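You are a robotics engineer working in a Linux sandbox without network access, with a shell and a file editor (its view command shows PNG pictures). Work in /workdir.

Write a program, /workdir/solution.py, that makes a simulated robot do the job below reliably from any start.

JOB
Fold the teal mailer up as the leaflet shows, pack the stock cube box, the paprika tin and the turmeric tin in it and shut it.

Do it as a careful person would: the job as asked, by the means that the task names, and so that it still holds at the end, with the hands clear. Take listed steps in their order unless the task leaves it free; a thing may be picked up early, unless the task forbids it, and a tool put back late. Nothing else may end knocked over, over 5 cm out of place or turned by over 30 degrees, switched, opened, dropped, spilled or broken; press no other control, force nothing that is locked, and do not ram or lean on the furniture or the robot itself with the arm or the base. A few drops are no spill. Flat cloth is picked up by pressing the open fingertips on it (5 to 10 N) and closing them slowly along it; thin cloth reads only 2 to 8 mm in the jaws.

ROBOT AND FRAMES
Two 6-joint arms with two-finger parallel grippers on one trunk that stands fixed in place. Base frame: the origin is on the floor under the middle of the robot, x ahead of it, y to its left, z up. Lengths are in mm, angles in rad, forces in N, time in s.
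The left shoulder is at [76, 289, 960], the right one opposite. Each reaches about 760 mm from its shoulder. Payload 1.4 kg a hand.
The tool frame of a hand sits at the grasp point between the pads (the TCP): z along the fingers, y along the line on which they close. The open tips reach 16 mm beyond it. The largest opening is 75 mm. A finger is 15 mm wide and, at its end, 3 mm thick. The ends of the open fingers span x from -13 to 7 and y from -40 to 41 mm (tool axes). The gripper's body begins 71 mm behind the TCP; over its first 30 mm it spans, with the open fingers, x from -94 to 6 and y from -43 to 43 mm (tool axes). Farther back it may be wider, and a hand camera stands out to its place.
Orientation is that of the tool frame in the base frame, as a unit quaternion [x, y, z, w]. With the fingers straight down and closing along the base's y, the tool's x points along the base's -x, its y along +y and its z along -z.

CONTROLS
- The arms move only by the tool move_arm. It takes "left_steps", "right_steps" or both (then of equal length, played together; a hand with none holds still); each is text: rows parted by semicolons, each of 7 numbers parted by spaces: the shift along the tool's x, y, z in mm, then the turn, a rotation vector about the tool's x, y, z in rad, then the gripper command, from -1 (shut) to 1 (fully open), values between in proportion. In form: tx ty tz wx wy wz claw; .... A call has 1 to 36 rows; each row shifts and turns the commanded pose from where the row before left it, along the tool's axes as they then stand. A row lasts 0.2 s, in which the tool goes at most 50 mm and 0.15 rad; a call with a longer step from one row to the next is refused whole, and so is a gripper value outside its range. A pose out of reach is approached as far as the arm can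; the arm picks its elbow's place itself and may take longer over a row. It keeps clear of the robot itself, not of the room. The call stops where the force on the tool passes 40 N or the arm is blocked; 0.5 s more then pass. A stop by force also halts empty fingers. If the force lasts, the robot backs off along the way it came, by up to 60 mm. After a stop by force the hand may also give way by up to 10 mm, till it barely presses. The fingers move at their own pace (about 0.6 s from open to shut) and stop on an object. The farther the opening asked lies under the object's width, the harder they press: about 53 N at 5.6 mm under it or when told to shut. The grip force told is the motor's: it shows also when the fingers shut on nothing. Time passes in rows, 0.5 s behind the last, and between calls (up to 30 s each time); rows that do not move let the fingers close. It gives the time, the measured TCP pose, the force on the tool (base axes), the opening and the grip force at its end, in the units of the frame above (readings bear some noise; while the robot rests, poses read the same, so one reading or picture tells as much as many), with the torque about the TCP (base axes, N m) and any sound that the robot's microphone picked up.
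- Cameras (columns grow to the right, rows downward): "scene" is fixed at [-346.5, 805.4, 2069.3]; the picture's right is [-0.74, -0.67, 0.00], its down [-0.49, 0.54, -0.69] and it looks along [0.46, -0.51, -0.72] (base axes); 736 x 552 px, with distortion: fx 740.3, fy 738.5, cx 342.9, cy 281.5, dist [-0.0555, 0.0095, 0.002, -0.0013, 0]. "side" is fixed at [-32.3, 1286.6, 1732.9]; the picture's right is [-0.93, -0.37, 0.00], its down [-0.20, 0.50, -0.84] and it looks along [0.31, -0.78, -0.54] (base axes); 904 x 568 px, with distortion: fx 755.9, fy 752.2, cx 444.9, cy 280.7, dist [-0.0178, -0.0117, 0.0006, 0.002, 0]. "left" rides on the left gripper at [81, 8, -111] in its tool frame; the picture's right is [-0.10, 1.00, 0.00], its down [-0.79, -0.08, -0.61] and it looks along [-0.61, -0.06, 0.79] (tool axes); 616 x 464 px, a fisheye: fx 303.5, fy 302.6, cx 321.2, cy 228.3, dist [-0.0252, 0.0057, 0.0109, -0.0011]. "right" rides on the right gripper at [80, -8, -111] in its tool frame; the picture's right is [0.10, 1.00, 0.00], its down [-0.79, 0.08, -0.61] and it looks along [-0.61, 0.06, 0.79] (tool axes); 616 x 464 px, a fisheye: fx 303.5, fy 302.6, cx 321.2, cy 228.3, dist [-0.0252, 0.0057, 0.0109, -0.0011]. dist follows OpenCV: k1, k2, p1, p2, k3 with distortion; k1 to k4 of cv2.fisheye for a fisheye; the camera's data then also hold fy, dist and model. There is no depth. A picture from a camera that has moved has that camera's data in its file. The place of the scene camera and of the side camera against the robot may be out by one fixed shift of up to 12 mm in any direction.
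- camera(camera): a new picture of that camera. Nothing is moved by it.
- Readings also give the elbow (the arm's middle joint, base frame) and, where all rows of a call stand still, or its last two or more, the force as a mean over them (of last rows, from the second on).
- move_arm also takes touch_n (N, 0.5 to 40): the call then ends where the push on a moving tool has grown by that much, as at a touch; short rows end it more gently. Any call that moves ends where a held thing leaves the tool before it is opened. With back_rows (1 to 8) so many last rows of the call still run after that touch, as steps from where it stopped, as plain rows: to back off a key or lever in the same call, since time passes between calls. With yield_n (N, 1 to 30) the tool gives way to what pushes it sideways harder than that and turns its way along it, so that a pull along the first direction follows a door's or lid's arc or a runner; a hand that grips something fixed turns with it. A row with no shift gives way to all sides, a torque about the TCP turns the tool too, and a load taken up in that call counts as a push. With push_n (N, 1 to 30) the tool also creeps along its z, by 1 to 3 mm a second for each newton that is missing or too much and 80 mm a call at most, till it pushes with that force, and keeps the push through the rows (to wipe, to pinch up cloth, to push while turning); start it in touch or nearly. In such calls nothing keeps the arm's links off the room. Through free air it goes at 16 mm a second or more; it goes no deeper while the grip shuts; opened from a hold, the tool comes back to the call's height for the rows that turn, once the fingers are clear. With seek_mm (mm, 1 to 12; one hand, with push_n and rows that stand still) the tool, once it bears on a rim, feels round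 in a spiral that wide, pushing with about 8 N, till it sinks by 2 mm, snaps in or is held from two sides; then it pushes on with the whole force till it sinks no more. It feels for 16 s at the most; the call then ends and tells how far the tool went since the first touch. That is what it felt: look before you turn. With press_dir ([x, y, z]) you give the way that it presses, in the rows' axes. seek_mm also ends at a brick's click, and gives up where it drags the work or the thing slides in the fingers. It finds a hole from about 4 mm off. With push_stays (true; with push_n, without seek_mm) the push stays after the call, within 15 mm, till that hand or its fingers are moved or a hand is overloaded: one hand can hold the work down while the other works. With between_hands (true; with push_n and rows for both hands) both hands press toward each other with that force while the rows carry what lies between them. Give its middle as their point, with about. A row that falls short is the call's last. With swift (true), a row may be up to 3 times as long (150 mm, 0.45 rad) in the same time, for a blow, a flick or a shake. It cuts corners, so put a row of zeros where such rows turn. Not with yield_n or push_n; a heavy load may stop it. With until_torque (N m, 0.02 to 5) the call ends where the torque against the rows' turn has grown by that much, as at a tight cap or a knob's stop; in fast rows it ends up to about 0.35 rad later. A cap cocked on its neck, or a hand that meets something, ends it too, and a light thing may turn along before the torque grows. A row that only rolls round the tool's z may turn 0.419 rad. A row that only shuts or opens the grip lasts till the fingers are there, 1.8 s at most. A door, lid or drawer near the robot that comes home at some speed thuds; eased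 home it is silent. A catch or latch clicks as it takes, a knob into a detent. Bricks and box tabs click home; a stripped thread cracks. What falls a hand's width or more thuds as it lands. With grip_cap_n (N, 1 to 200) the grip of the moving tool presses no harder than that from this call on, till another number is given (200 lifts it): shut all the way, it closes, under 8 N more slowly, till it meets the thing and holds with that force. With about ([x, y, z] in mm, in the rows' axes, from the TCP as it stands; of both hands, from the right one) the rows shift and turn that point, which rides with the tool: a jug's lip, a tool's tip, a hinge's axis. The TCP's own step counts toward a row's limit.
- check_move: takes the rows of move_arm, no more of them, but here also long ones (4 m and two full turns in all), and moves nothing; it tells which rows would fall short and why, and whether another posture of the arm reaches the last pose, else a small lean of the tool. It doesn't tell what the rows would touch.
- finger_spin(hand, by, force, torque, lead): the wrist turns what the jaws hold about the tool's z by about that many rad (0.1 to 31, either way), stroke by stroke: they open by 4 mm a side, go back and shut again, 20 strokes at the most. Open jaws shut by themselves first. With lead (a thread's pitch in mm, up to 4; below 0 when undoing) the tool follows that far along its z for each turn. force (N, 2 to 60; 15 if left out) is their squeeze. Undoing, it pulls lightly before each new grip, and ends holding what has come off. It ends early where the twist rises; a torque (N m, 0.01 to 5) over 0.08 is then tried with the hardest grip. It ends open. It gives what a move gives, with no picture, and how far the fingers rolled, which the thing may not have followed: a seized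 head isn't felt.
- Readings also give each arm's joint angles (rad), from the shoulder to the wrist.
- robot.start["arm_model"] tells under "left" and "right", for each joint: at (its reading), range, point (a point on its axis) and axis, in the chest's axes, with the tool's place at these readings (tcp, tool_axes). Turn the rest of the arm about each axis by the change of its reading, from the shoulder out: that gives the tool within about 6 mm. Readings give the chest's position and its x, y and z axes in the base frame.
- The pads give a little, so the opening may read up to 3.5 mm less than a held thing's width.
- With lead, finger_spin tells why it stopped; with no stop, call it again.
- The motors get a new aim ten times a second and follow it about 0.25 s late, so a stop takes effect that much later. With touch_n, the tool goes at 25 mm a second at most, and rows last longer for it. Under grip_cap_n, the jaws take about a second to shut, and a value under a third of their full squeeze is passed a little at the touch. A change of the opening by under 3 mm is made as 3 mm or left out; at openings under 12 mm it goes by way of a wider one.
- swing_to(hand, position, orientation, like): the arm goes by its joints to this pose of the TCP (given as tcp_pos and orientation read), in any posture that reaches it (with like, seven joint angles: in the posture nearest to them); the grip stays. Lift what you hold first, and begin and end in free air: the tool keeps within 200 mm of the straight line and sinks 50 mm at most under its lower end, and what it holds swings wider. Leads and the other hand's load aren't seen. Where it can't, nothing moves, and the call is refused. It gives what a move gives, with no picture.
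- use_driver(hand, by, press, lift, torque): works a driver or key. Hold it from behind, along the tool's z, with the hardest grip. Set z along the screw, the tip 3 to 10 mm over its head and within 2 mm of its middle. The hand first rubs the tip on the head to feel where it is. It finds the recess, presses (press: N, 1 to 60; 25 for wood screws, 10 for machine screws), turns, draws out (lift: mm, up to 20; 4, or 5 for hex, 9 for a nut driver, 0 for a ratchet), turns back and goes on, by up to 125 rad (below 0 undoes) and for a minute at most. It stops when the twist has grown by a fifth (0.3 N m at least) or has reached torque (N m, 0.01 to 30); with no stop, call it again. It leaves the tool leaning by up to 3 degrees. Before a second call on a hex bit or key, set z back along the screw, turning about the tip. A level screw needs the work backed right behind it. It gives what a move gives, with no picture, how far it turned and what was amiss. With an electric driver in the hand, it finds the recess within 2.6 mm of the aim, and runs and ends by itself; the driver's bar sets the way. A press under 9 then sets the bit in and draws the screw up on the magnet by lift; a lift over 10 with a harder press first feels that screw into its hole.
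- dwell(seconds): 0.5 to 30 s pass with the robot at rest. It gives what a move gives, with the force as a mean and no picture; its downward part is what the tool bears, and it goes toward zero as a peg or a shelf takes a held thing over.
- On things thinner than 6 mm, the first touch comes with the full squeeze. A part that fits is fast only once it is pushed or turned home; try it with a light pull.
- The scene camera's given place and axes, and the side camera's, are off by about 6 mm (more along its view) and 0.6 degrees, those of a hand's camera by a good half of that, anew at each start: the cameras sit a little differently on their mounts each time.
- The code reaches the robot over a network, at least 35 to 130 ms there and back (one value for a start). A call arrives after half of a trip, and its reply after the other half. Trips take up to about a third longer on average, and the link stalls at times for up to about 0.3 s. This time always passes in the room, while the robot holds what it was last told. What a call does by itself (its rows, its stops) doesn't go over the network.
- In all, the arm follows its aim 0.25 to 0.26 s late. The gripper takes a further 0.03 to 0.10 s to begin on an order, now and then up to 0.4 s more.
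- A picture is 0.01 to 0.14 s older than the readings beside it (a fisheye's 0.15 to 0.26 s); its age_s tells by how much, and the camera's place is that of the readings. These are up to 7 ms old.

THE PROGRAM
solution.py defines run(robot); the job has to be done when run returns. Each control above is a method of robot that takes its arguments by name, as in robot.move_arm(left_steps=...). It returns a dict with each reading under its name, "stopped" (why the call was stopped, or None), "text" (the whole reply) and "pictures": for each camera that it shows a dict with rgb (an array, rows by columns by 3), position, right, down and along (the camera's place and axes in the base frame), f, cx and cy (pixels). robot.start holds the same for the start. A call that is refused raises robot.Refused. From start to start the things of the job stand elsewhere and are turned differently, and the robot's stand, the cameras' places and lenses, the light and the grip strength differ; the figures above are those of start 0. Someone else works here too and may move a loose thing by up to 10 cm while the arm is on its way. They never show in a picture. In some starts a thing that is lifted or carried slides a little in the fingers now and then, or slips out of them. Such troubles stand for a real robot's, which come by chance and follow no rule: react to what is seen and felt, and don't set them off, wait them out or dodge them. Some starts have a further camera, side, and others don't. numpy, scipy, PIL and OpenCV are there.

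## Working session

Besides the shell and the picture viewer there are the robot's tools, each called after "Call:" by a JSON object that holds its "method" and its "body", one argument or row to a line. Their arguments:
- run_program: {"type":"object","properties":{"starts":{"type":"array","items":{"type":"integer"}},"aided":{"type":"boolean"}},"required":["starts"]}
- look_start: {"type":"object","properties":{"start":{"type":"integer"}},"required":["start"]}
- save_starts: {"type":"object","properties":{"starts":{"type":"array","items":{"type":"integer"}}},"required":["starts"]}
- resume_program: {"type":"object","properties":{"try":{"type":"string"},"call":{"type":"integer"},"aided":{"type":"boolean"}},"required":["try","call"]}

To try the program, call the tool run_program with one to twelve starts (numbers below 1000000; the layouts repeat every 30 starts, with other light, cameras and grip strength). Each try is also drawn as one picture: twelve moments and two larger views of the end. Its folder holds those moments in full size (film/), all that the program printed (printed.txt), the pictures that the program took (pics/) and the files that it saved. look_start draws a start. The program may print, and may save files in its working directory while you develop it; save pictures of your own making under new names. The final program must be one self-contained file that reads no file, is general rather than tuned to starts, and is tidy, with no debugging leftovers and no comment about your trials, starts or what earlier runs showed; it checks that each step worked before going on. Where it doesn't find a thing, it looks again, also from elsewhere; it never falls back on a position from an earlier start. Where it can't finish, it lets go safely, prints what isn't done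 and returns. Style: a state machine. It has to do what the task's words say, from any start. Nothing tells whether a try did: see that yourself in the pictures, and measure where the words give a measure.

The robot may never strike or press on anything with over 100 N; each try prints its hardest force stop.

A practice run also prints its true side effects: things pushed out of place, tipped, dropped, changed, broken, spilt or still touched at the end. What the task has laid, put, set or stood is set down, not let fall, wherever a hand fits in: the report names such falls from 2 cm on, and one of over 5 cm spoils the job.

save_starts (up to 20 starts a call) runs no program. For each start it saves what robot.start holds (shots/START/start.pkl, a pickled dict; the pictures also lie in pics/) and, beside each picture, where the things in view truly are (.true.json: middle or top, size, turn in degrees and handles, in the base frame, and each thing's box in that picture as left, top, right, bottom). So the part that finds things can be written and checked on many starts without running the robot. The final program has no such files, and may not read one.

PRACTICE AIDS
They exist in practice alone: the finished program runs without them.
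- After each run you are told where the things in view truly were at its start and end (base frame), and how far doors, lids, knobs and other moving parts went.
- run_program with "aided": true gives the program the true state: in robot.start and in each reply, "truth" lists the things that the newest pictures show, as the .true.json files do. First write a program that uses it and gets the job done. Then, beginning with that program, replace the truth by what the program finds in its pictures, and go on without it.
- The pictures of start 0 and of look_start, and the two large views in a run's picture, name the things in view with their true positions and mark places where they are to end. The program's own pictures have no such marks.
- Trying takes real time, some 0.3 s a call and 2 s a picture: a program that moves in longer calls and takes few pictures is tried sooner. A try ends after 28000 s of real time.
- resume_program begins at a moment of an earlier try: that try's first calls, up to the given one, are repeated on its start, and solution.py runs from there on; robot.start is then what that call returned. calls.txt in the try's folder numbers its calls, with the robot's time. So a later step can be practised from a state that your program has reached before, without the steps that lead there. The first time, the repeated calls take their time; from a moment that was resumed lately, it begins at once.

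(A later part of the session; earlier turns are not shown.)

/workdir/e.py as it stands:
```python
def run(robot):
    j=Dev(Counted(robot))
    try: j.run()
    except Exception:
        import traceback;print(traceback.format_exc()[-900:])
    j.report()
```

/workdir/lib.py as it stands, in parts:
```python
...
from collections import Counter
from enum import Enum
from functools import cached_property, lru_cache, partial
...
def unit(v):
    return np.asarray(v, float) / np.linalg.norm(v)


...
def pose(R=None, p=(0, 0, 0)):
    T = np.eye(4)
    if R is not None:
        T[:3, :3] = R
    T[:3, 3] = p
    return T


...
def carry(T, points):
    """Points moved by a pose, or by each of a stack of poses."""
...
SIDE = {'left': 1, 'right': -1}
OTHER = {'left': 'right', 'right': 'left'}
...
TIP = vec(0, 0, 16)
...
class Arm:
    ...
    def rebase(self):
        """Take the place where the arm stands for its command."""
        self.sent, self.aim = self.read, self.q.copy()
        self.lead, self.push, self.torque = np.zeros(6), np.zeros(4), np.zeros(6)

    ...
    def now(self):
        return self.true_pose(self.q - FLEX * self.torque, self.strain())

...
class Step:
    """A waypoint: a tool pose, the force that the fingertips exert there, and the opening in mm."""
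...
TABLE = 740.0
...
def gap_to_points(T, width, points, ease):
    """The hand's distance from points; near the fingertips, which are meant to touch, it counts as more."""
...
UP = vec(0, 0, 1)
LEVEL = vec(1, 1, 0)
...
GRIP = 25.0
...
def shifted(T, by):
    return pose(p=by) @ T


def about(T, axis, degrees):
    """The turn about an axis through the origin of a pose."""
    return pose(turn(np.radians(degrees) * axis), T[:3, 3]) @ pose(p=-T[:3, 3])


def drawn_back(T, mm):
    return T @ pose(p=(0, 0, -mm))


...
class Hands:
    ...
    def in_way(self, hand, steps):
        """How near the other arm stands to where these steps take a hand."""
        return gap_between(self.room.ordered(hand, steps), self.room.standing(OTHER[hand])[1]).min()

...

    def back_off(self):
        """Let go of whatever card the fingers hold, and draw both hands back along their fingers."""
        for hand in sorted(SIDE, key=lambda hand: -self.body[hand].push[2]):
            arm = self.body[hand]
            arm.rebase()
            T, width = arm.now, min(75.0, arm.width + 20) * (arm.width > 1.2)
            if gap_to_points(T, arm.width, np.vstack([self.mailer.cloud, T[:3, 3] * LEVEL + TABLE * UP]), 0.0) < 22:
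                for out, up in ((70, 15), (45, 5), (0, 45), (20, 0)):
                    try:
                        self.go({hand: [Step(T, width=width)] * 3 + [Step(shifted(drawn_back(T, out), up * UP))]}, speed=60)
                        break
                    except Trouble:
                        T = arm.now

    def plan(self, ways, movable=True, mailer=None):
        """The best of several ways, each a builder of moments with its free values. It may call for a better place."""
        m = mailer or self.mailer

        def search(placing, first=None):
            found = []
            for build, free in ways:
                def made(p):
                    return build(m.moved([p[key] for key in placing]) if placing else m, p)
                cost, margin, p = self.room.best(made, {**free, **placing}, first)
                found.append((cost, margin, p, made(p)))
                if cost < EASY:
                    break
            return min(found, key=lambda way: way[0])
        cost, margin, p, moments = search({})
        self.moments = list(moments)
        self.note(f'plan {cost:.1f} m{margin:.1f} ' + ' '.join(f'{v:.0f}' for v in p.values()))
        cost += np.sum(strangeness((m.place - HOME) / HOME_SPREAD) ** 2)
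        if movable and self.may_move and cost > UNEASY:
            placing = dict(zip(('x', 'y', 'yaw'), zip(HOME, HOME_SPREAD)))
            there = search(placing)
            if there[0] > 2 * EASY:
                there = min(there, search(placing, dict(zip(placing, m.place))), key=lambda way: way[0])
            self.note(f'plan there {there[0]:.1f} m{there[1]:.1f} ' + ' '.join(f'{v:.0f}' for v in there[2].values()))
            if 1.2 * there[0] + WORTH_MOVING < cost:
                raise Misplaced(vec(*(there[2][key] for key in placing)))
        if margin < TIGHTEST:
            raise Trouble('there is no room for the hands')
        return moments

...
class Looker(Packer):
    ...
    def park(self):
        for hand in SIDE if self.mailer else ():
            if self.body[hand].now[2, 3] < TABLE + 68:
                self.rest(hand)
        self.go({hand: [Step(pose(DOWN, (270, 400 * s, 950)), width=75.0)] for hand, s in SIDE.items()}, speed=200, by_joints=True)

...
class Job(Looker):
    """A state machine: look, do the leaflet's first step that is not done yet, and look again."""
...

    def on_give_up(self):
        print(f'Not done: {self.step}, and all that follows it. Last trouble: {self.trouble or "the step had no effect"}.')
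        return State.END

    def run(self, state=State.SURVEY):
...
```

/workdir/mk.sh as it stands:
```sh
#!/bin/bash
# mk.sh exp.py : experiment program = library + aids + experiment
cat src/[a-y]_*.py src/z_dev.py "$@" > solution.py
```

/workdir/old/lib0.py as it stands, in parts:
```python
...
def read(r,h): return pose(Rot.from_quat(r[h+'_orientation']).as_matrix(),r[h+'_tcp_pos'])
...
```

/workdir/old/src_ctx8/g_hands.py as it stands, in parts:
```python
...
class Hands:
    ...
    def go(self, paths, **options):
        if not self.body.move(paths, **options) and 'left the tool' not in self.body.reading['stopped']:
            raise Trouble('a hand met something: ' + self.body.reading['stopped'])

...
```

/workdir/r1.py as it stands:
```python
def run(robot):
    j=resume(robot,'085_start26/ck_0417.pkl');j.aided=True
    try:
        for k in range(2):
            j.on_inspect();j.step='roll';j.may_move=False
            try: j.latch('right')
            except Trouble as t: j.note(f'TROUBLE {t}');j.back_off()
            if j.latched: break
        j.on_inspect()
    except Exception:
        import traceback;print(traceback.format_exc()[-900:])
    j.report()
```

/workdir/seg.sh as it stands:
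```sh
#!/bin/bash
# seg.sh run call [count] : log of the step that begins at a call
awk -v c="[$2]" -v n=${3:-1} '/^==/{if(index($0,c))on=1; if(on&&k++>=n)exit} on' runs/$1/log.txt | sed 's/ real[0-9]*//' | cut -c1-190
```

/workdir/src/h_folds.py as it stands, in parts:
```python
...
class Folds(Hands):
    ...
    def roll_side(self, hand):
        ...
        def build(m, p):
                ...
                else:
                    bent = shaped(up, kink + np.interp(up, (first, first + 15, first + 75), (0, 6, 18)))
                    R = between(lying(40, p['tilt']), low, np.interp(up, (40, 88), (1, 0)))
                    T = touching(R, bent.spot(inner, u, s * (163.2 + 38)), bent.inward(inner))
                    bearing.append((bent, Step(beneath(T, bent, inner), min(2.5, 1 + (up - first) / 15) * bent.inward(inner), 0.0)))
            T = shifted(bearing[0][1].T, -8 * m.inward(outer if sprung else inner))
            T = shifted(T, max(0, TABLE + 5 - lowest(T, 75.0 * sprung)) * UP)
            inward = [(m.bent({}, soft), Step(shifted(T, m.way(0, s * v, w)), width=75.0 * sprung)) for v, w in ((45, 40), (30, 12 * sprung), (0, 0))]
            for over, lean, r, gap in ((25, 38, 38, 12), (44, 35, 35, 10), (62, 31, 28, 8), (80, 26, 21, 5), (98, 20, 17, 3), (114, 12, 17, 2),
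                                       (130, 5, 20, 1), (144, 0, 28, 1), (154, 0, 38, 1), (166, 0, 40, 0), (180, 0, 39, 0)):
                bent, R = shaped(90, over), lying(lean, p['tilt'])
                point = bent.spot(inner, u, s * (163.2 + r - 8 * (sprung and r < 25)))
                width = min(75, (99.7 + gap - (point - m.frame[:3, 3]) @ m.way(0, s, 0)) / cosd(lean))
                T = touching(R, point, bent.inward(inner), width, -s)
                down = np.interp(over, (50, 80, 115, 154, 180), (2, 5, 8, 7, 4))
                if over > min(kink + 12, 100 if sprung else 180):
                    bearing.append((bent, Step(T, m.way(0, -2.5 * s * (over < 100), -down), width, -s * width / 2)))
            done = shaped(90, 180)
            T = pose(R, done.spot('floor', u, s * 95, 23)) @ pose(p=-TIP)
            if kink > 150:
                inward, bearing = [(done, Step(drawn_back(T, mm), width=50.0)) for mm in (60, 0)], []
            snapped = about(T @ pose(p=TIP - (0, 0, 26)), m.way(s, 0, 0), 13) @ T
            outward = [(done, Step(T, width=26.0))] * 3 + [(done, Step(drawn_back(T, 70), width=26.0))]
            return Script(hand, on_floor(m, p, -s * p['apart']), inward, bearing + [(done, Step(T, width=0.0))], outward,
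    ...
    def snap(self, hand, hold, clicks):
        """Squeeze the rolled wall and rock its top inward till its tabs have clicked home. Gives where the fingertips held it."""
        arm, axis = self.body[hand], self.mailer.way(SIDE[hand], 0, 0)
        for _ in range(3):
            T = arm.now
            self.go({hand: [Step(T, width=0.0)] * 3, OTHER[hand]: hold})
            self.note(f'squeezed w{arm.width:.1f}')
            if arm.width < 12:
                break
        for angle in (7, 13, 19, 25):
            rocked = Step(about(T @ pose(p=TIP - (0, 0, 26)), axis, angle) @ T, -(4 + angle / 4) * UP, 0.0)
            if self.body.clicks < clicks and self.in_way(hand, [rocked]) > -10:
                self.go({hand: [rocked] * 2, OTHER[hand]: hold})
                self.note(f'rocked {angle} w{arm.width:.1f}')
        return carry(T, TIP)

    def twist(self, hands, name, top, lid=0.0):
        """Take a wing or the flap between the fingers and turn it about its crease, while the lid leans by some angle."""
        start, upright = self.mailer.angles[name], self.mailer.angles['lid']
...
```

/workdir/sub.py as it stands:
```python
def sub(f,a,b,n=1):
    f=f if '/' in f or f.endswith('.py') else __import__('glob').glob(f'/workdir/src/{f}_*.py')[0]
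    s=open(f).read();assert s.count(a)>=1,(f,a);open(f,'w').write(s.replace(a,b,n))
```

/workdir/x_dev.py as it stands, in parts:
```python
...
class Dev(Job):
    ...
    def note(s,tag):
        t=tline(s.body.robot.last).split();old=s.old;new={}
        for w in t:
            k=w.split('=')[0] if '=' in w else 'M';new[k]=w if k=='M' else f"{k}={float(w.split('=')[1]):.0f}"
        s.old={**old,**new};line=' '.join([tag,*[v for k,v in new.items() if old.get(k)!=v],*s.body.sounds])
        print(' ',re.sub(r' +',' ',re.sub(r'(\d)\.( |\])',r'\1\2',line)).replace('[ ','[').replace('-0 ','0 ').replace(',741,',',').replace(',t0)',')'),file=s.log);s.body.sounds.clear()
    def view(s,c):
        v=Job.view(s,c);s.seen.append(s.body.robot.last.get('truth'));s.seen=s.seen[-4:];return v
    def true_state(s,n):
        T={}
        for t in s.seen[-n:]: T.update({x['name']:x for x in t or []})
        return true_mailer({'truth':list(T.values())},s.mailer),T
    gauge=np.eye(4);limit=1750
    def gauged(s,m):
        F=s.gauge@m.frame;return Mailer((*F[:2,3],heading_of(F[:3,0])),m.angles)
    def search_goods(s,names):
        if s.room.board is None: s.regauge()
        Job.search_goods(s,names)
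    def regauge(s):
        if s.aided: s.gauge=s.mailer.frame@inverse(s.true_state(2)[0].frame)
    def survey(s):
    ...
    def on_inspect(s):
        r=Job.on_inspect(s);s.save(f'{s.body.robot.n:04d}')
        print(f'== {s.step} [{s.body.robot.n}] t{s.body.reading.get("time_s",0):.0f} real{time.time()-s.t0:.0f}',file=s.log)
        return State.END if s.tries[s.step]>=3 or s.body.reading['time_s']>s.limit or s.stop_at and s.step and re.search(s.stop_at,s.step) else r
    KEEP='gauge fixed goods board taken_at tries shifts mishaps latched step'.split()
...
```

```bash
cd /workdir; ./seg.sh 085_start13 527 | tail -2;  ./seg.sh 085_start13 547 | sed -n '9,30p' | cut -c1-130; grep SEEN runs/085_start0/log.txt | sed -n '7,15p' | cut -c1-90; ./seg.sh 085_start0 495 | sed -n '9,32p' | cut -c1-130
```

```text
  free M(366,-87,760,5,t11) oR=11
  SEEN (366.2,-82.7,6.1) F=78 B=83 eLF=93 eRF=84 eLB=84 eRB=82 oR=11 tL=1 wL=20 wR=-1 M(366,-86,5)
  5.8 lag[1 0 -3] P[0 1 -1] H16 s2 eRF=85 oR=73
  6.8 lag[2 1 -2] P[0 1 -2] H14 s1 eRF=88 eRB=89 oR=85 tR=6
  7.8 lag[4 3 0] P[0 1 -3] H14 s1 w29/29 eRF=90 eRB=90 oR=90 tR=8
  8.8 lag[3 2 -4] P[1 2 -3] H15 s1 w46/46 eRF=91 eRB=91 tR=17 iR=13
  9.8 lag[1 -1 -5] P[1 2 -3] H16 s2 w53/53 eRF=92 eRB=92 oR=91 tR=34 iR=14
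  10.8 lag[2 -1 -8] P[1 1 -4] H14 s1 w53/53 eRF=93 tR=47
  11.5 lag[0 -3 -3] P[1 1 -5] H16 s2 w50/50 F=79 eRF=95 eRB=90 oR=90 tR=67 iR=13
  12.5 lag[0 2 -3] P[1 -1 -5] H14 s1 w44/45 F=80 eRF=89 eRB=89 oR=86 tR=75 iR=27
  13.5 lag[1 3 -2] P[1 -2 -4] H16 s1 w40/40 oR=87 tR=70 iR=53
  14.5 lag[-1 2 -5] P[1 -1 -3] H13 s0 w34/33 M(367,-86,5) oR=88 tR=68 iR=67
  15.5 lag[-4 3 -6] P[1 -1 -2] H16 s1 w24/24 M(367,-87,5) F=81 tR=65 iR=89
  16.5 lag[-5 3 -8] P[0 -1 -1] H15 s1 w14/14 eRF=90 oR=89 tR=64 iR=105
  17.5 lag[-4 2 -8] P[-1 -1 -2] H15 s0 w9/5 F=82 eRB=90 oR=90 tR=65 iR=115
  18.0 lag[-5 2 -8] P[-1 -1 -3] H15 s0
  squeezed w8.6 M(366,-90,4) tR=64 iR=116
  rocked 7 w9.4 tR=66 iR=114
  rocked 13 w11.5 F=83 tR=70 iR=110
  rocked 19 w14.8 tR=72 iR=108
  rocked 25 w17.3 tR=73 iR=107
  held
  SEEN (366.2,-86.5,5.8) F=83 B=83 eLF=93 eRF=85 eLB=84 eRB=82 oR=52 tL=1 tR=40 iR=65 wL=20 wR=-1 eRF=85 oR=52 tR=40 iR=65
  SEEN (464.2,54.0,-19.1) F=92 B=86 flap=1 eLF=-34 eRF=-34 eLB=-27 eRB=-28 wL=24 F=92 eLF=
  SEEN (464.7,54.1,-19.1) F=92 B=82 flap=1 eLF=-34 eRF=-34 eLB=-28 eRB=-27 wL=24 eRB=-27
  SEEN (464.9,54.1,-19.1) F=92 B=80 flap=1 eLF=-34 eRF=-34 eLB=-28 eRB=-27 wL=24
  SEEN (466.5,53.9,-20.2) F=92 B=81 lid=-2 flap=-2 eLF=-34 eRF=-34 eLB=87 eRB=-27 wL=24 eL
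  SEEN (464.4,55.2,-19.4) F=87 B=81 lid=-2 flap=-1 eLF=87 eRF=-34 eLB=86 eRB=-27 wL=24 M(4
  SEEN (464.7,55.1,-19.5) F=87 B=82 lid=-1 flap=-1 eLF=87 eRF=-34 eLB=86 eRB=86 wL=24 eRB=
  SEEN (465.1,55.2,-19.4) F=87 B=82 lid=-1 flap=-1 eLF=87 eRF=87 eLB=86 eRB=86 wL=24 eRF=8
  SEEN (411.6,63.9,3.6) F=87 B=82 lid=-1 flap=-1 eLF=87 eRF=87 eLB=86 eRB=86 wL=24 M(418,6
  SEEN (410.7,64.4,3.4) F=87 B=82 eLF=87 eRF=86 eLB=86 eRB=86 oR=11 wL=24 M(418,61,3)
  7.0 lag[2 1 -1] P[1 -1 -1] H16 s1 eLF=90 oL=90
  8.0 lag[0 4 -3] P[1 -1 -2] H14 s2 w37/37 tL=14 iL=12
  9.0 lag[0 0 -3] P[0 -1 -2] H15 s1 w48/48 eLB=90 tL=26 iL=14
  10.0 lag[1 3 -2] P[0 -1 -2] H14 s1 w54/54 tL=46
  11.0 lag[1 5 -0] P[0 -1 -2] H15 s0 w54/52 tL=65 iL=13
  12.0 lag[0 5 -0] P[1 -1 -3] H15 s1 w48/48 tL=83 iL=12
  13.0 lag[-1 -1 1] P[0 2 -3] H14 s1 w43/43 tL=99 iL=16
  14.0 lag[-3 1 -2] P[0 1 -1] H15 s1 w36/37 iL=28
  15.0 lag[-3 0 -5] P[0 1 -1] H16 s1 w29/30 iL=44
  16.0 lag[-2 0 -5] P[-1 0 0] H14 s1 w20/19 tL=98 iL=61
  17.0 lag[-2 4 -8] P[-1 0 -0] H15 s1 w18/10 tL=88 iL=74
  17.9 lag[-3 4 -7] P[-1 1 -1] H15 s1 w18/1 iL=75
  18.0 lag[-3 3 -8] P[-1 1 -2] H14 s2 tL=87 iL=76
  18.0 lag[-3 3 -8] P[-2 1 -3] H16 s3
  18.0 lag[-4 6 -7] P[-2 2 -3] H14 s0
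  18.0 lag[-3 3 -9] P[-2 2 -4] H14 s2 tL=84 iL=81
  18.0 lag[-4 4 -8] P[-2 2 -4] H15 s1 iL=82
  18.0 lag[-3 1 -9] P[-2 2 -5] H16 s3 tL=83
  squeezed w14.6 tL=78 iL=91
  squeezed w14.0 tL=76 iL=93
  squeezed w13.0 oL=89 tL=74 iL=97
  rocked 7 w13.5 eLF=91 eLB=91 oL=90 tL=72 iL=100
  rocked 13 w11.9 eLF=90 eLB=90 iL=108
  rocked 19 w14.6 tL=81 iL=100 heard: click, click
```

```bash
cd /workdir; python3 - <<'EOF'
import sys;sys.path.insert(0,'/workdir')
from sub import sub
sub('h','''(62, 31, 28, 8), (80, 26, 21, 5), (98, 20, 17, 3), (114, 12, 17, 2),
                                       (130, 5, 20, 1), (144, 0, 28, 1), (154, 0, 38, 1), (166, 0, 40, 0), (180, 0, 39, 0)):''','''(62, 31, 31, 8), (80, 25, 27, 5), (98, 18, 25, 3), (114, 10, 25, 2),
                                       (130, 4, 28, 1), (144, 0, 33, 1), (154, 0, 38, 1), (166, 0, 39, 0), (180, 0, 39, 0)):''')
sub('h',"r - 8 * (sprung and r < 25)","r + 10 * (sprung and r < 30)")
sub('h',"(2, 5, 8, 7, 4))","(2, 4, 5.5, 5, 3))")
sub('h',"if over > min(kink + 12, 100 if sprung else 180):","if over > min(kink + 12, 90):")
s=open('src/h_folds.py').read()
i=s.index("        for _ in range(3):\n            T = arm.now");j=s.index("        return carry(T, TIP)")
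s=s[:i]+'''        for _ in range(3):
            T = arm.now
            self.go({hand: [Step(T, width=0.0)] * 3, OTHER[hand]: hold})
            self.note(f'squeezed w{arm.width:.1f}')
            if arm.width < 12:
                break
        for grip, angles in ((GRIP, (7, 13, 19)), (55, (7, 13, 19, 25)), (55, (-8, 0, 7, 13, 19, 25))):
            if grip > GRIP and self.body.clicks < clicks:
                self.go({hand: [Step(T, width=14.0)] * 3, OTHER[hand]: hold})
            for angle in angles:
                rocked = Step(about(T @ pose(p=TIP - (0, 0, 26)), axis, angle) @ T, -(4 + abs(angle) * grip / 100) * UP, 0.0)
                if self.body.clicks < clicks and self.in_way(hand, [rocked]) > -10:
                    self.go({hand: [rocked] * 2, OTHER[hand]: hold}, grip_cap_n=grip)
                    self.note(f'rocked {angle} w{arm.width:.1f}')
'''+s[j:]
open('src/h_folds.py','w').write(s)
EOF
./mk.sh x_dev.py r1.py
```

```text
(no output)
```

Call:
{"method": "resume_program", "body": {
  "try": "085_start26",
  "call": 417,
  "aided": true
}}

```text
start 26: the program ran to its end; ended at 856 s after 57 calls; force stops 0; side effects: kit box is still touched; kit box right side is still touched; kit box right inner is still touched; picture: runs/087_start26/film.png
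truly, at the start (base frame, mm): teal mailer middle [318.0, -35.0, 741.0], turned -96.0 degrees; stock cube box middle [397.0, -356.0, 762.0], turned 123.0 degrees; teal mailer inside top [322.0, -35.0, 743.0], turned -96.0 degrees; paprika tin middle [468.0, -310.0, 762.0], turned 123.0 degrees; turmeric tin middle [539.0, -264.0, 762.0], turned 123.0 degrees; teal mailer front wall middle [231.0, -26.0, 741.0], turned to 0.0 degrees (shut 90.0, open 0.0); teal mailer left front ear middle [245.0, 95.0, 741.0], turned to -0.0 degrees (shut 90.0, open 0.0); teal mailer left outer wall middle [332.0, 92.0, 741.0], turned to -0.0 degrees (shut 90.0, open 0.0); teal mailer back wall middle [406.0, -44.0, 741.0], turned to -0.0 degrees (shut 90.0, open 0.0); teal mailer right front ear middle [219.0, -146.0, 741.0], turned to -0.0 degrees (shut 90.0, open 0.0); teal mailer left wall top middle [335.0, 124.0, 741.0], turned to 0.0 degrees (shut 90.0, open 0.0); teal mailer right outer wall middle [305.0, -162.0, 741.0], turned to -0.0 degrees (shut 90.0, open 0.0); teal mailer left back ear middle [417.0, 76.0, 741.0], turned to 0.0 degrees (shut 90.0, open 0.0); teal mailer left inner wall middle [338.0, 156.0, 741.0], turned to 0.0 degrees (shut 90.0, open 0.0); teal mailer right wall top middle [301.0, -194.0, 741.0], turned to 0.0 degrees (shut 90.0, open 0.0); teal mailer right back ear middle [392.0, -164.0, 741.0], turned to 0.0 degrees (shut 90.0, open 0.0)
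truly, at the end (base frame, mm): teal mailer middle [408.0, 55.0, 741.0], turned -91.0 degrees; stock cube box middle [397.0, -356.0, 762.0], turned 123.0 degrees; teal mailer inside top [412.0, 55.0, 743.0], turned -91.0 degrees; paprika tin middle [468.0, -310.0, 762.0], turned 123.0 degrees; turmeric tin middle [539.0, -264.0, 762.0], turned 123.0 degrees; teal mailer right outer wall middle [407.0, -43.0, 771.0], turned to 90.4 degrees (shut 90.0, open 0.0); teal mailer right inner wall middle [407.0, -34.0, 775.0], turned to 117.7 degrees (shut 90.0, open 0.0); teal mailer right front ear middle [370.0, -39.0, 772.0], turned to 90.1 degrees (shut 90.0, open 0.0); teal mailer right wall top middle [407.0, -39.0, 801.0], turned to 56.6 degrees (shut 90.0, open 0.0); teal mailer right back ear middle [443.0, -40.0, 772.0], turned to 90.1 degrees (shut 90.0, open 0.0); teal mailer left front ear middle [373.0, 152.0, 772.0], turned to 88.2 degrees (shut 90.0, open 0.0); teal mailer left back ear middle [446.0, 153.0, 772.0], turned to 83.0 degrees (shut 90.0, open 0.0); teal mailer front wall middle [346.0, 56.0, 770.0], turned to 82.6 degrees (shut 90.0, open 0.0); teal mailer left outer wall middle [411.0, 183.0, 742.0], turned to 0.3 degrees (shut 90.0, open 0.0); teal mailer back wall middle [471.0, 54.0, 770.0], turned to 83.5 degrees (shut 90.0, open 0.0); teal mailer left wall top middle [411.0, 215.0, 742.0], turned to 0.0 degrees (shut 90.0, open 0.0)
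truly, parts that move: teal mailer front wall turns from 90 (shut) to 0 (open) degrees: 0 at the start, 0 to 82.6 on the way, 82.6 at the end; teal mailer left front ear turns from 90 (shut) to 0 (open) degrees: -0 at the start, -0 to 88.4 on the way, 88.2 at the end; teal mailer left outer wall turns from 90 (shut) to 0 (open) degrees: -0 at the start, -0 to 0.7 on the way, 0.3 at the end; teal mailer back wall turns from 90 (shut) to 0 (open) degrees: -0 at the start, -0 to 83.7 on the way, 83.5 at the end; teal mailer right front ear turns from 90 (shut) to 0 (open) degrees: -0 at the start, -0 to 101 on the way, 90.1 at the end; teal mailer left wall top turns from 90 (shut) to 0 (open) degrees: 0 at the start, 0 to 0 on the way, 0 at the end; teal mailer right outer wall turns from 90 (shut) to 0 (open) degrees: -0 at the start, -0 to 91.8 on the way, 90.4 at the end; teal mailer left back ear turns from 90 (shut) to 0 (open) degrees: 0 at the start, 0 to 83.1 on the way, 83 at the end
 row 2 (row 2: the arm would meet the other arm; short by 5.0 mm and 0.052 rad)']
SHORT ['left hand out of reach, approached as far as the arm can: row 4 (row 4: the arm would meet the other arm; short by 16.0 mm and 0.0 rad)']
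SHORT ['left hand out of reach, approached as far as the arm can: row 4 (row 4: the arm would meet the other arm; short by 13.0 mm and 0.0 rad)']
SHORT ['left hand out of reach, approached as far as the arm can: row 4 (row 4: the arm would meet the other arm; short by 17.0 mm and 0.017 rad)']
SHORT ['left hand out of reach, approached as far as the arm can: row 4 (row 4: the arm would meet the other arm; short by 13.0 mm and 0.0 rad)']
SHORT ['right hand out of reach, approached as far as the arm can: row 4 (row 4: the arm would meet the other arm; short by 7.0 mm and 0.0 rad)']
SHORT ['right hand out of reach, approached as far as the arm can: row 4 (row 4: the arm would meet the other arm; short by 17.0 mm and 0.017 rad)']
SHORT ['right hand out of reach, approached as far as the arm can: row 4 (row 4: the arm would meet the other arm; short by 19.0 mm and 0.017 rad)']
SHORT ['right hand out of reach, approached as far as the arm can: row 4 (row 4: the arm would meet the other arm; short by 17.0 mm and 0.017 rad)']
SHORT ['right hand out of reach, approached as far as the arm can: row 1 (row 1: the arm would meet the other arm; short by 12.0 mm and 0.017 rad)']
line 1082, in rest
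    return self.travel(hand, pose(rz(-45 * s) @ ry(-5) @ DOWN, place), 0.0)
           ~~~~~~~~~~~^^^^^^^^^^^^^^^^^^^^^^^^^^^^^^^^^^^^^^^^^^^^^^^^^^^^^
  File "solution.py", line 1076, in travel
    self.follow(hand, vias, width)
    ~~~~~~~~~~~^^^^^^^^^^^^^^^^^^^
  File "solution.py", line 1072, in follow
    self.go({hand: [Step(T, width=width) for T in vias + vias[-1:]]}, speed=170, spin=0.6, by_joints=True, grip_cap_n=GRIP)
    ~~~~~~~^^^^^^^^^^^^^^^^^^^^^^^^^^^^^^^^^^^^^^^^^^^^^^^^^^^^^^^^^^^^^^^^^^^^^^^^^^^^^^^^^^^^^^^^^^^^^^^^^^^^^^^^^^^^^^^^
  File "solution.py", line 477, in move
    self.play(rows, **options)
    ~~~~~~~~~^^^^^^^^^^^^^^^^^
  File "solution.py", line 449, in play
    raise Trouble(stop)
<run_path>.Trouble: right hand out of reach, approached as far as the arm can: row 1 (row 1: the arm would meet the other arm; short by 12.0 mm and 0.017 rad)

{'raise the back wall': 3, 'raise the front wall': 2} shifts 4 mishaps 2 end at roll (409.7,62.7,-0.1) F=78 B=84 lid=-1 flap=2 eLF=89 eRF=87 eLB=84 eRB=85 oR=10 tL=-1 tR=1 iL=2 iR=-1 wL=19
```

```bash
cd /workdir; cut -c1-130 runs/087_start26/log.txt | sed -n '14,200p'
```

```text
  9.0 lag[1 -1 3] P[1 3 -0] H14 s1 w46/47 eRF=97 eRB=104 oR=92 tR=29 iR=13
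  10.0 lag[2 -6 2] P[1 4 -1] H16 s0 w49/48 B=83 tR=49
  11.0 lag[2 -7 1] P[1 3 -2] H16 s0 w44/43 eRF=99 eRB=103 tR=64
  12.0 lag[1 -6 -1] P[1 2 -3] H15 s1 w39/38 F=79 eRF=101 eRB=105 tR=69 iR=22
  13.0 lag[-3 -1 5] P[1 -1 -4] H16 s1 w35/34 eRF=96 eRB=92 oR=91 tR=62 iR=61
  14.0 lag[-4 1 3] P[0 -1 -4] H14 s0 w32/32 eRF=94 eRB=90 oR=90 tR=59 iR=79
  15.0 lag[-4 1 4] P[0 0 -3] H14 s0 w30/30 eRF=90 eRB=89 oR=89 tR=57 iR=91
  16.0 lag[-3 0 -0] P[-1 0 -3] H16 s1 w26/27 F=80 eRF=91 eRB=90 oR=90 tR=56 iR=100
  17.0 lag[-3 -1 -1] P[-1 1 -3] H17 s1 w18/19 F=81 eRF=90 tR=55 iR=112
  18.0 lag[-2 -3 -1] P[-1 1 -2] H14 s2 w10/10 M(408,55,-1) F=82 tR=58 iR=120
  19.0 lag[-2 -3 0] P[-1 1 0] H16 s2 tR=59 iR=121
  19.0 lag[-3 -2 -1] P[-1 0 0] H16 s2
  squeezed w8.4
  rocked 7 w9.5 tR=60 iR=120
  rocked 13 w13.2 tR=61 iR=119
  rocked 19 w17.0 tR=62 iR=118
  rocked 7 w9.2 tR=61 iR=119
  rocked 13 w11.9 tR=63 iR=117
  rocked 19 w16.2 B=84 tR=64 iR=115
  TROUBLE right hand out of reach, approached as far as the arm can: row 2 (row 2: the arm would meet the other arm; short by 5.0 
```

```bash
cd /workdir; python3 - <<'EOF'
import sys;sys.path.insert(0,'/workdir')
from sub import sub
s=open('src/h_folds.py').read()
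i=s.index("        for grip, angles in ((GRIP");j=s.index("        return carry(T, TIP)")
s=s[:i]+'''        for grip, angle in product((GRIP, 55), (0, 7, 13, 19, 25)):
            rocked = Step(about(T @ pose(p=TIP - (0, 0, 26)), axis, angle) @ T, -(4 + angle / 4) * UP, 0.0)
            if self.body.clicks < clicks and (angle or grip > GRIP) and self.in_way(hand, [rocked]) > -10:
                with suppress(Trouble):
                    self.go({hand: [rocked if angle else Step(T, width=14.0)] * 2, OTHER[hand]: hold}, grip_cap_n=grip)
                self.note(f'rocked {angle} w{arm.width:.1f} gap {self.in_way(hand, [rocked]):.0f}')
'''+s[j:]
open('src/h_folds.py','w').write(s)
sub('a',"from enum import Enum","from contextlib import suppress\nfrom enum import Enum")
s=open('src/g_hands.py').read()
i=s.index("    def back_off(self):");j=s.index("    def plan(self")
s=s[:i]+'''    def lean_apart(self):
        """Tip hands that have come too close away from each other, each about its fingertips."""
        for hand, arm in self.body.arms.items():
            T, wrist = arm.now, (-44, 0, -166)
            if self.in_way(hand, [Step(T, width=arm.width)]) < 12:
                axis = unit(np.cross(-T[:3, 2], carry(T, wrist) - carry(self.body[OTHER[hand]].now, wrist)))
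                with suppress(Trouble):
                    self.go({hand: Step(about(T @ pose(p=TIP), axis, 8) @ T, width=min(75.0, arm.width + 8) * (arm.width > 1.2))}, spin=0.3)

    def back_off(self):
        """Let go of whatever card the fingers hold, and draw both hands back along their fingers."""
        order = sorted(SIDE, key=lambda hand: self.body[hand].width < 1.2)
        for arm in self.body.arms.values():
            arm.rebase()
        self.lean_apart()
        for hand in order:
            arm = self.body[hand]
            width = min(75.0, arm.width + 20) * (arm.width > 1.2)
            if gap_to_points(arm.now, arm.width, np.vstack([self.mailer.cloud, arm.now[:3, 3] * LEVEL + TABLE * UP]), 0.0) < 22:
                for out, up in ((70, 15), (45, 5), (0, 45), (20, 0)):
                    with suppress(Trouble):
                        self.go({hand: [Step(arm.now, width=width)] * 3 + [Step(shifted(drawn_back(arm.now, out), up * UP))]}, speed=60)
                        break

'''+s[j:]
open('src/g_hands.py','w').write(s)
sub('m','''    def on_give_up(self):
''','''    def on_give_up(self):
        with suppress(Trouble):
            self.park()
''')
open('src/n_run.py','w').write('''

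def run(robot):
    Job(robot).run()
''')
sub('x_dev.py','limit=1750','limit=2200')
sub('x_dev.py',"s.tries[s.step]>=3","s.tries[s.step]>=4")
EOF
cat > lg.sh <<'EOF'
#!/bin/bash
# lg.sh run : brief log
grep -E "^==|TROUBLE|plan |calib|judged 0.[0-6]|after [2-9]|ERR\(.*\) .*:" runs/$1/log.txt | awk '/^==/{printf "\n%s |",$0;next} /plan there/{printf " there %s %s (%s %s %s)",$3,$4,$(NF-2),$(NF-1),$NF;next} /plan/{printf " %s %s",$2,$3;next} /ERR/{sub(/.*ERR/,"ERR");gsub(/ [A-Za-z]*=[-0-9]*| M\(.*\)/,"")} {printf " %s",$0}' | sed 's/ real[0-9]*//; s/== //; s/ the / /' | cut -c1-230; echo
EOF
./mk.sh x_dev.py e.py; cat src/[a-y]_*.py > lib.py; python3 -c "exec(open('solution.py').read())"; cp -r src old/src_ctx12a
```

```text
(no output)
```

Call:
{"method": "run_program", "body": {
  "starts": [34,43,44,50,56,32,39,46,52,37],
  "aided": true
}}

```text
start 34: the program ran to its end; ended at 672 s after 339 calls; force stops 0; side effects: none; picture: runs/088_start34/film.png
truly, at the start (base frame, mm): teal mailer middle [502.0, 274.0, 741.0], turned -95.0 degrees; stock cube box middle [631.0, -65.0, 762.0], turned -79.0 degrees; teal mailer inside top [506.0, 273.0, 743.0], turned -95.0 degrees; paprika tin middle [548.0, -81.0, 762.0], turned -79.0 degrees; turmeric tin middle [464.0, -98.0, 762.0], turned -79.0 degrees; teal mailer right front ear middle [406.0, 160.0, 741.0], turned to -0.0 degrees (shut 90.0, open 0.0); teal mailer front wall middle [415.0, 281.0, 741.0], turned to 0.0 degrees (shut 90.0, open 0.0); teal mailer right outer wall middle [492.0, 147.0, 741.0], turned to -0.0 degrees (shut 90.0, open 0.0); teal mailer right wall top middle [489.0, 114.0, 741.0], turned to 0.0 degrees (shut 90.0, open 0.0); teal mailer right inner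 wall middle [486.0, 83.0, 741.0], turned to 0.0 degrees (shut 90.0, open 0.0); teal mailer left front ear middle [426.0, 402.0, 741.0], turned to -0.0 degrees (shut 90.0, open 0.0); teal mailer right back ear middle [578.0, 146.0, 741.0], turned to 0.0 degrees (shut 90.0, open 0.0); teal mailer left outer wall middle [513.0, 401.0, 741.0], turned to -0.0 degrees (shut 90.0, open 0.0); teal mailer back wall middle [590.0, 266.0, 741.0], turned to -0.0 degrees (shut 90.0, open 0.0); teal mailer left wall top middle [515.0, 433.0, 741.0], turned to 0.0 degrees (shut 90.0, open 0.0)
truly, at the end (base frame, mm): teal mailer middle [429.0, 199.0, 742.0], turned -82.0 degrees; stock cube box middle [631.0, -65.0, 762.0], turned -79.0 degrees; teal mailer inside top [433.0, 200.0, 743.0], turned -82.0 degrees; paprika tin middle [548.0, -81.0, 762.0], turned -79.0 degrees; turmeric tin middle [464.0, -98.0, 762.0], turned -79.0 degrees; teal mailer right front ear middle [361.0, 67.0, 742.0], turned to 0.6 degrees (shut 90.0, open 0.0); teal mailer left front ear middle [326.0, 307.0, 742.0], turned to 0.1 degrees (shut 90.0, open 0.0); teal mailer right outer wall middle [447.0, 73.0, 742.0], turned to 0.0 degrees (shut 90.0, open 0.0); teal mailer left outer wall middle [411.0, 326.0, 742.0], turned to 0.2 degrees (shut 90.0, open 0.0); teal mailer front wall middle [342.0, 187.0, 742.0], turned to 0.2 degrees (shut 90.0, open 0.0); teal mailer right wall top middle [452.0, 41.0, 742.0], turned to -0.0 degrees (shut 90.0, open 0.0); teal mailer left wall top middle [406.0, 358.0, 742.0], turned to 0.0 degrees (shut 90.0, open 0.0); teal mailer left inner wall middle [402.0, 389.0, 742.0], turned to 0.0 degrees (shut 90.0, open 0.0); teal mailer right inner wall middle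 [457.0, 10.0, 742.0], turned to 0.0 degrees (shut 90.0, open 0.0); teal mailer right back ear middle [532.0, 92.0, 742.0], turned to 0.5 degrees (shut 90.0, open 0.0); teal mailer left back ear middle [497.0, 332.0, 742.0], turned to 0.3 degrees (shut 90.0, open 0.0)
truly, parts that move: teal mailer right front ear turns from 90 (shut) to 0 (open) degrees: -0 at the start, -0 to 0.6 on the way, 0.6 at the end; teal mailer front wall turns from 90 (shut) to 0 (open) degrees: 0 at the start, 0 to 0.2 on the way, 0.2 at the end; teal mailer right outer wall turns from 90 (shut) to 0 (open) degrees: -0 at the start, -0 to 0.6 on the way, 0 at the end; teal mailer right wall top turns from 90 (shut) to 0 (open) degrees: 0 at the start, 0 to 0 on the way, -0 at the end; teal mailer right inner wall turns from 90 (shut) to 0 (open) degrees: 0 at the start, 0 to 0 on the way, 0 at the end; teal mailer left front ear turns from 90 (shut) to 0 (open) degrees: -0 at the start, -0 to 0.1 on the way, 0.1 at the end; teal mailer right back ear turns from 90 (shut) to 0 (open) degrees: 0 at the start, 0 to 0.5 on the way, 0.5 at the end; teal mailer left outer wall turns from 90 (shut) to 0 (open) degrees: -0 at the start, -0 to 0.3 on the way, 0.2 at the end
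SHORT ['right hand out of reach, approached as far as the arm can: row 19 (row 19: joint 4 at its end (1 is at the shoulder); short by 5.0 mm and 0.017 rad)']
{'raise the back wall': 4} shifts 7 mishaps 5 end at raise the back wall (427.1,200.6,8.9) F=-1 lid=1 eLF=-1 eRB=-1 oL=-1 oR=-2 tL=1 tR=3 iL=1 wL=23

start 43: the program ran to its end; ended at 964 s after 333 calls; force stops 0; side effects: none; picture: runs/088_start43/film.png
truly, at the start (base frame, mm): teal mailer middle [337.0, 221.0, 741.0], turned -115.0 degrees; stock cube box middle [594.0, -46.0, 762.0], turned -80.0 degrees; teal mailer inside top [341.0, 219.0, 743.0], turned -115.0 degrees; paprika tin middle [511.0, -61.0, 762.0], turned -80.0 degrees; turmeric tin middle [427.0, -76.0, 762.0], turned -80.0 degrees; teal mailer right outer wall middle [283.0, 106.0, 741.0], turned to -0.0 degrees (shut 90.0, open 0.0); teal mailer right front ear middle [207.0, 148.0, 741.0], turned to -0.0 degrees (shut 90.0, open 0.0); teal mailer right wall top middle [269.0, 76.0, 741.0], turned to 0.0 degrees (shut 90.0, open 0.0); teal mailer front wall middle [258.0, 258.0, 741.0], turned to 0.0 degrees (shut 90.0, open 0.0); teal mailer right back ear middle [364.0, 75.0, 741.0], turned to 0.0 degrees (shut 90.0, open 0.0); teal mailer right inner wall middle [256.0, 48.0, 741.0], turned to 0.0 degrees (shut 90.0, open 0.0); teal mailer back wall middle [417.0, 184.0, 741.0], turned to -0.0 degrees (shut 90.0, open 0.0); teal mailer right lid wing middle [450.0, 48.0, 741.0], turned to 0.0 degrees (shut 90.0, open 0.0); teal mailer left outer wall middle [391.0, 336.0, 741.0], turned to -0.0 degrees (shut 90.0, open 0.0); teal mailer lid middle [495.0, 147.0, 741.0], turned to -0.0 degrees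 (shut 90.0, open 0.0); teal mailer left front ear middle [310.0, 367.0, 741.0], turned to -0.0 degrees (shut 90.0, open 0.0)
truly, at the end (base frame, mm): teal mailer middle [376.0, 190.0, 741.0], turned -108.0 degrees; stock cube box middle [595.0, -46.0, 762.0], turned -80.0 degrees; teal mailer inside top [380.0, 189.0, 743.0], turned -108.0 degrees; paprika tin middle [511.0, -61.0, 762.0], turned -80.0 degrees; turmeric tin middle [427.0, -76.0, 762.0], turned -80.0 degrees; teal mailer left front ear middle [335.0, 331.0, 755.0], turned to 0.2 degrees (shut 90.0, open 0.0); teal mailer left lid wing middle [453.0, 277.0, 858.0], turned to 24.9 degrees (shut 90.0, open 0.0); teal mailer front wall middle [296.0, 217.0, 756.0], turned to 30.0 degrees (shut 90.0, open 0.0); teal mailer left wall top middle [426.0, 342.0, 742.0], turned to -0.0 degrees (shut 90.0, open 0.0); teal mailer left outer wall middle [416.0, 312.0, 742.0], turned to 0.1 degrees (shut 90.0, open 0.0); teal mailer left inner wall middle [436.0, 372.0, 742.0], turned to -0.0 degrees (shut 90.0, open 0.0); teal mailer tuck flap middle [424.0, 174.0, 940.0], turned to 0.8 degrees (shut 90.0, open 0.0); teal mailer lid middle [428.0, 173.0, 857.0], turned to 0.5 degrees (shut 90.0, open 0.0); teal mailer left back ear middle [480.0, 279.0, 770.0], turned to -30.9 degrees (shut 90.0, open 0.0); teal mailer back wall middle [431.0, 172.0, 771.0], turned to 91.8 degrees (shut 90.0, open 0.0); teal mailer right front ear middle [259.0, 101.0, 755.0], turned to 0.1 degrees (shut 90.0, open 0.0)
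truly, parts that move: teal mailer right outer wall turns from 90 (shut) to 0 (open) degrees: -0 at the start, -0 to 0.8 on the way, 0.1 at the end; teal mailer right front ear turns from 90 (shut) to 0 (open) degrees: -0 at the start, -0 to 0.1 on the way, 0.1 at the end; teal mailer right wall top turns from 90 (shut) to 0 (open) degrees: 0 at the start, -0.1 to 0 on the way, -0.1 at the end; teal mailer front wall turns from 90 (shut) to 0 (open) degrees: 0 at the start, 0 to 57.2 on the way, 30 at the end; teal mailer right back ear turns from 90 (shut) to 0 (open) degrees: 0 at the start, -58.5 to 0.3 on the way, -32 at the end; teal mailer right inner wall turns from 90 (shut) to 0 (open) degrees: 0 at the start, 0 to 0 on the way, -0 at the end; teal mailer back wall turns from 90 (shut) to 0 (open) degrees: -0 at the start, -0.1 to 156 on the way, 91.8 at the end; teal mailer right lid wing turns from 90 (shut) to 0 (open) degrees: 0 at the start, 0 to 0.2 on the way, 0.2 at the end
SHORT ['right hand out of reach, approached as far as the arm can: row 10 (row 10: the arm would meet the other arm; short by 17.0 mm and 0.087 rad)']
Not done: set the front wall, and all that follows it. Last trouble: the mailer cannot be moved.
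{'raise the back wall': 2, 'set the back wall': 2} shifts 11 mishaps 8 end at set the front wall (380.5,194.8,-17.7) F=29 B=92 flap=3 eLB=-30 eRB=-32 oL=-2 oR=-1 tL=3 tR=-4 iL=-2 iR=5 wL=26

start 44: the program ran to its end; ended at 829 s after 454 calls; force stops 0; side effects: none; picture: runs/088_start44/film.png
truly, at the start (base frame, mm): teal mailer middle [479.0, 175.0, 741.0], turned -130.0 degrees; stock cube box middle [576.0, -178.0, 762.0], turned -78.0 degrees; teal mailer inside top [482.0, 172.0, 743.0], turned -130.0 degrees; paprika tin middle [493.0, -195.0, 762.0], turned -78.0 degrees; turmeric tin middle [410.0, -212.0, 762.0], turned -78.0 degrees; teal mailer right front ear middle [334.0, 138.0, 741.0], turned to -0.0 degrees (shut 90.0, open 0.0); teal mailer front wall middle [411.0, 231.0, 741.0], turned to 0.0 degrees (shut 90.0, open 0.0); teal mailer right outer wall middle [396.0, 77.0, 741.0], turned to -0.0 degrees (shut 90.0, open 0.0); teal mailer right wall top middle [375.0, 53.0, 741.0], turned to 0.0 degrees (shut 90.0, open 0.0); goods board middle [493.0, -195.0, 746.0], turned -78.0 degrees; teal mailer right inner wall middle [355.0, 28.0, 741.0], turned to 0.0 degrees (shut 90.0, open 0.0); teal mailer right back ear middle [467.0, 26.0, 741.0], turned to 0.0 degrees (shut 90.0, open 0.0); teal mailer left front ear middle [490.0, 323.0, 741.0], turned to -0.0 degrees (shut 90.0, open 0.0); teal mailer back wall middle [546.0, 118.0, 741.0], turned to -0.0 degrees (shut 90.0, open 0.0); teal mailer left outer wall middle [561.0, 272.0, 741.0], turned to -0.0 degrees (shut 90.0, open 0.0); teal mailer left wall top middle [582.0, 297.0, 741.0], turned to 0.0 degrees (shut 90.0, open 0.0)
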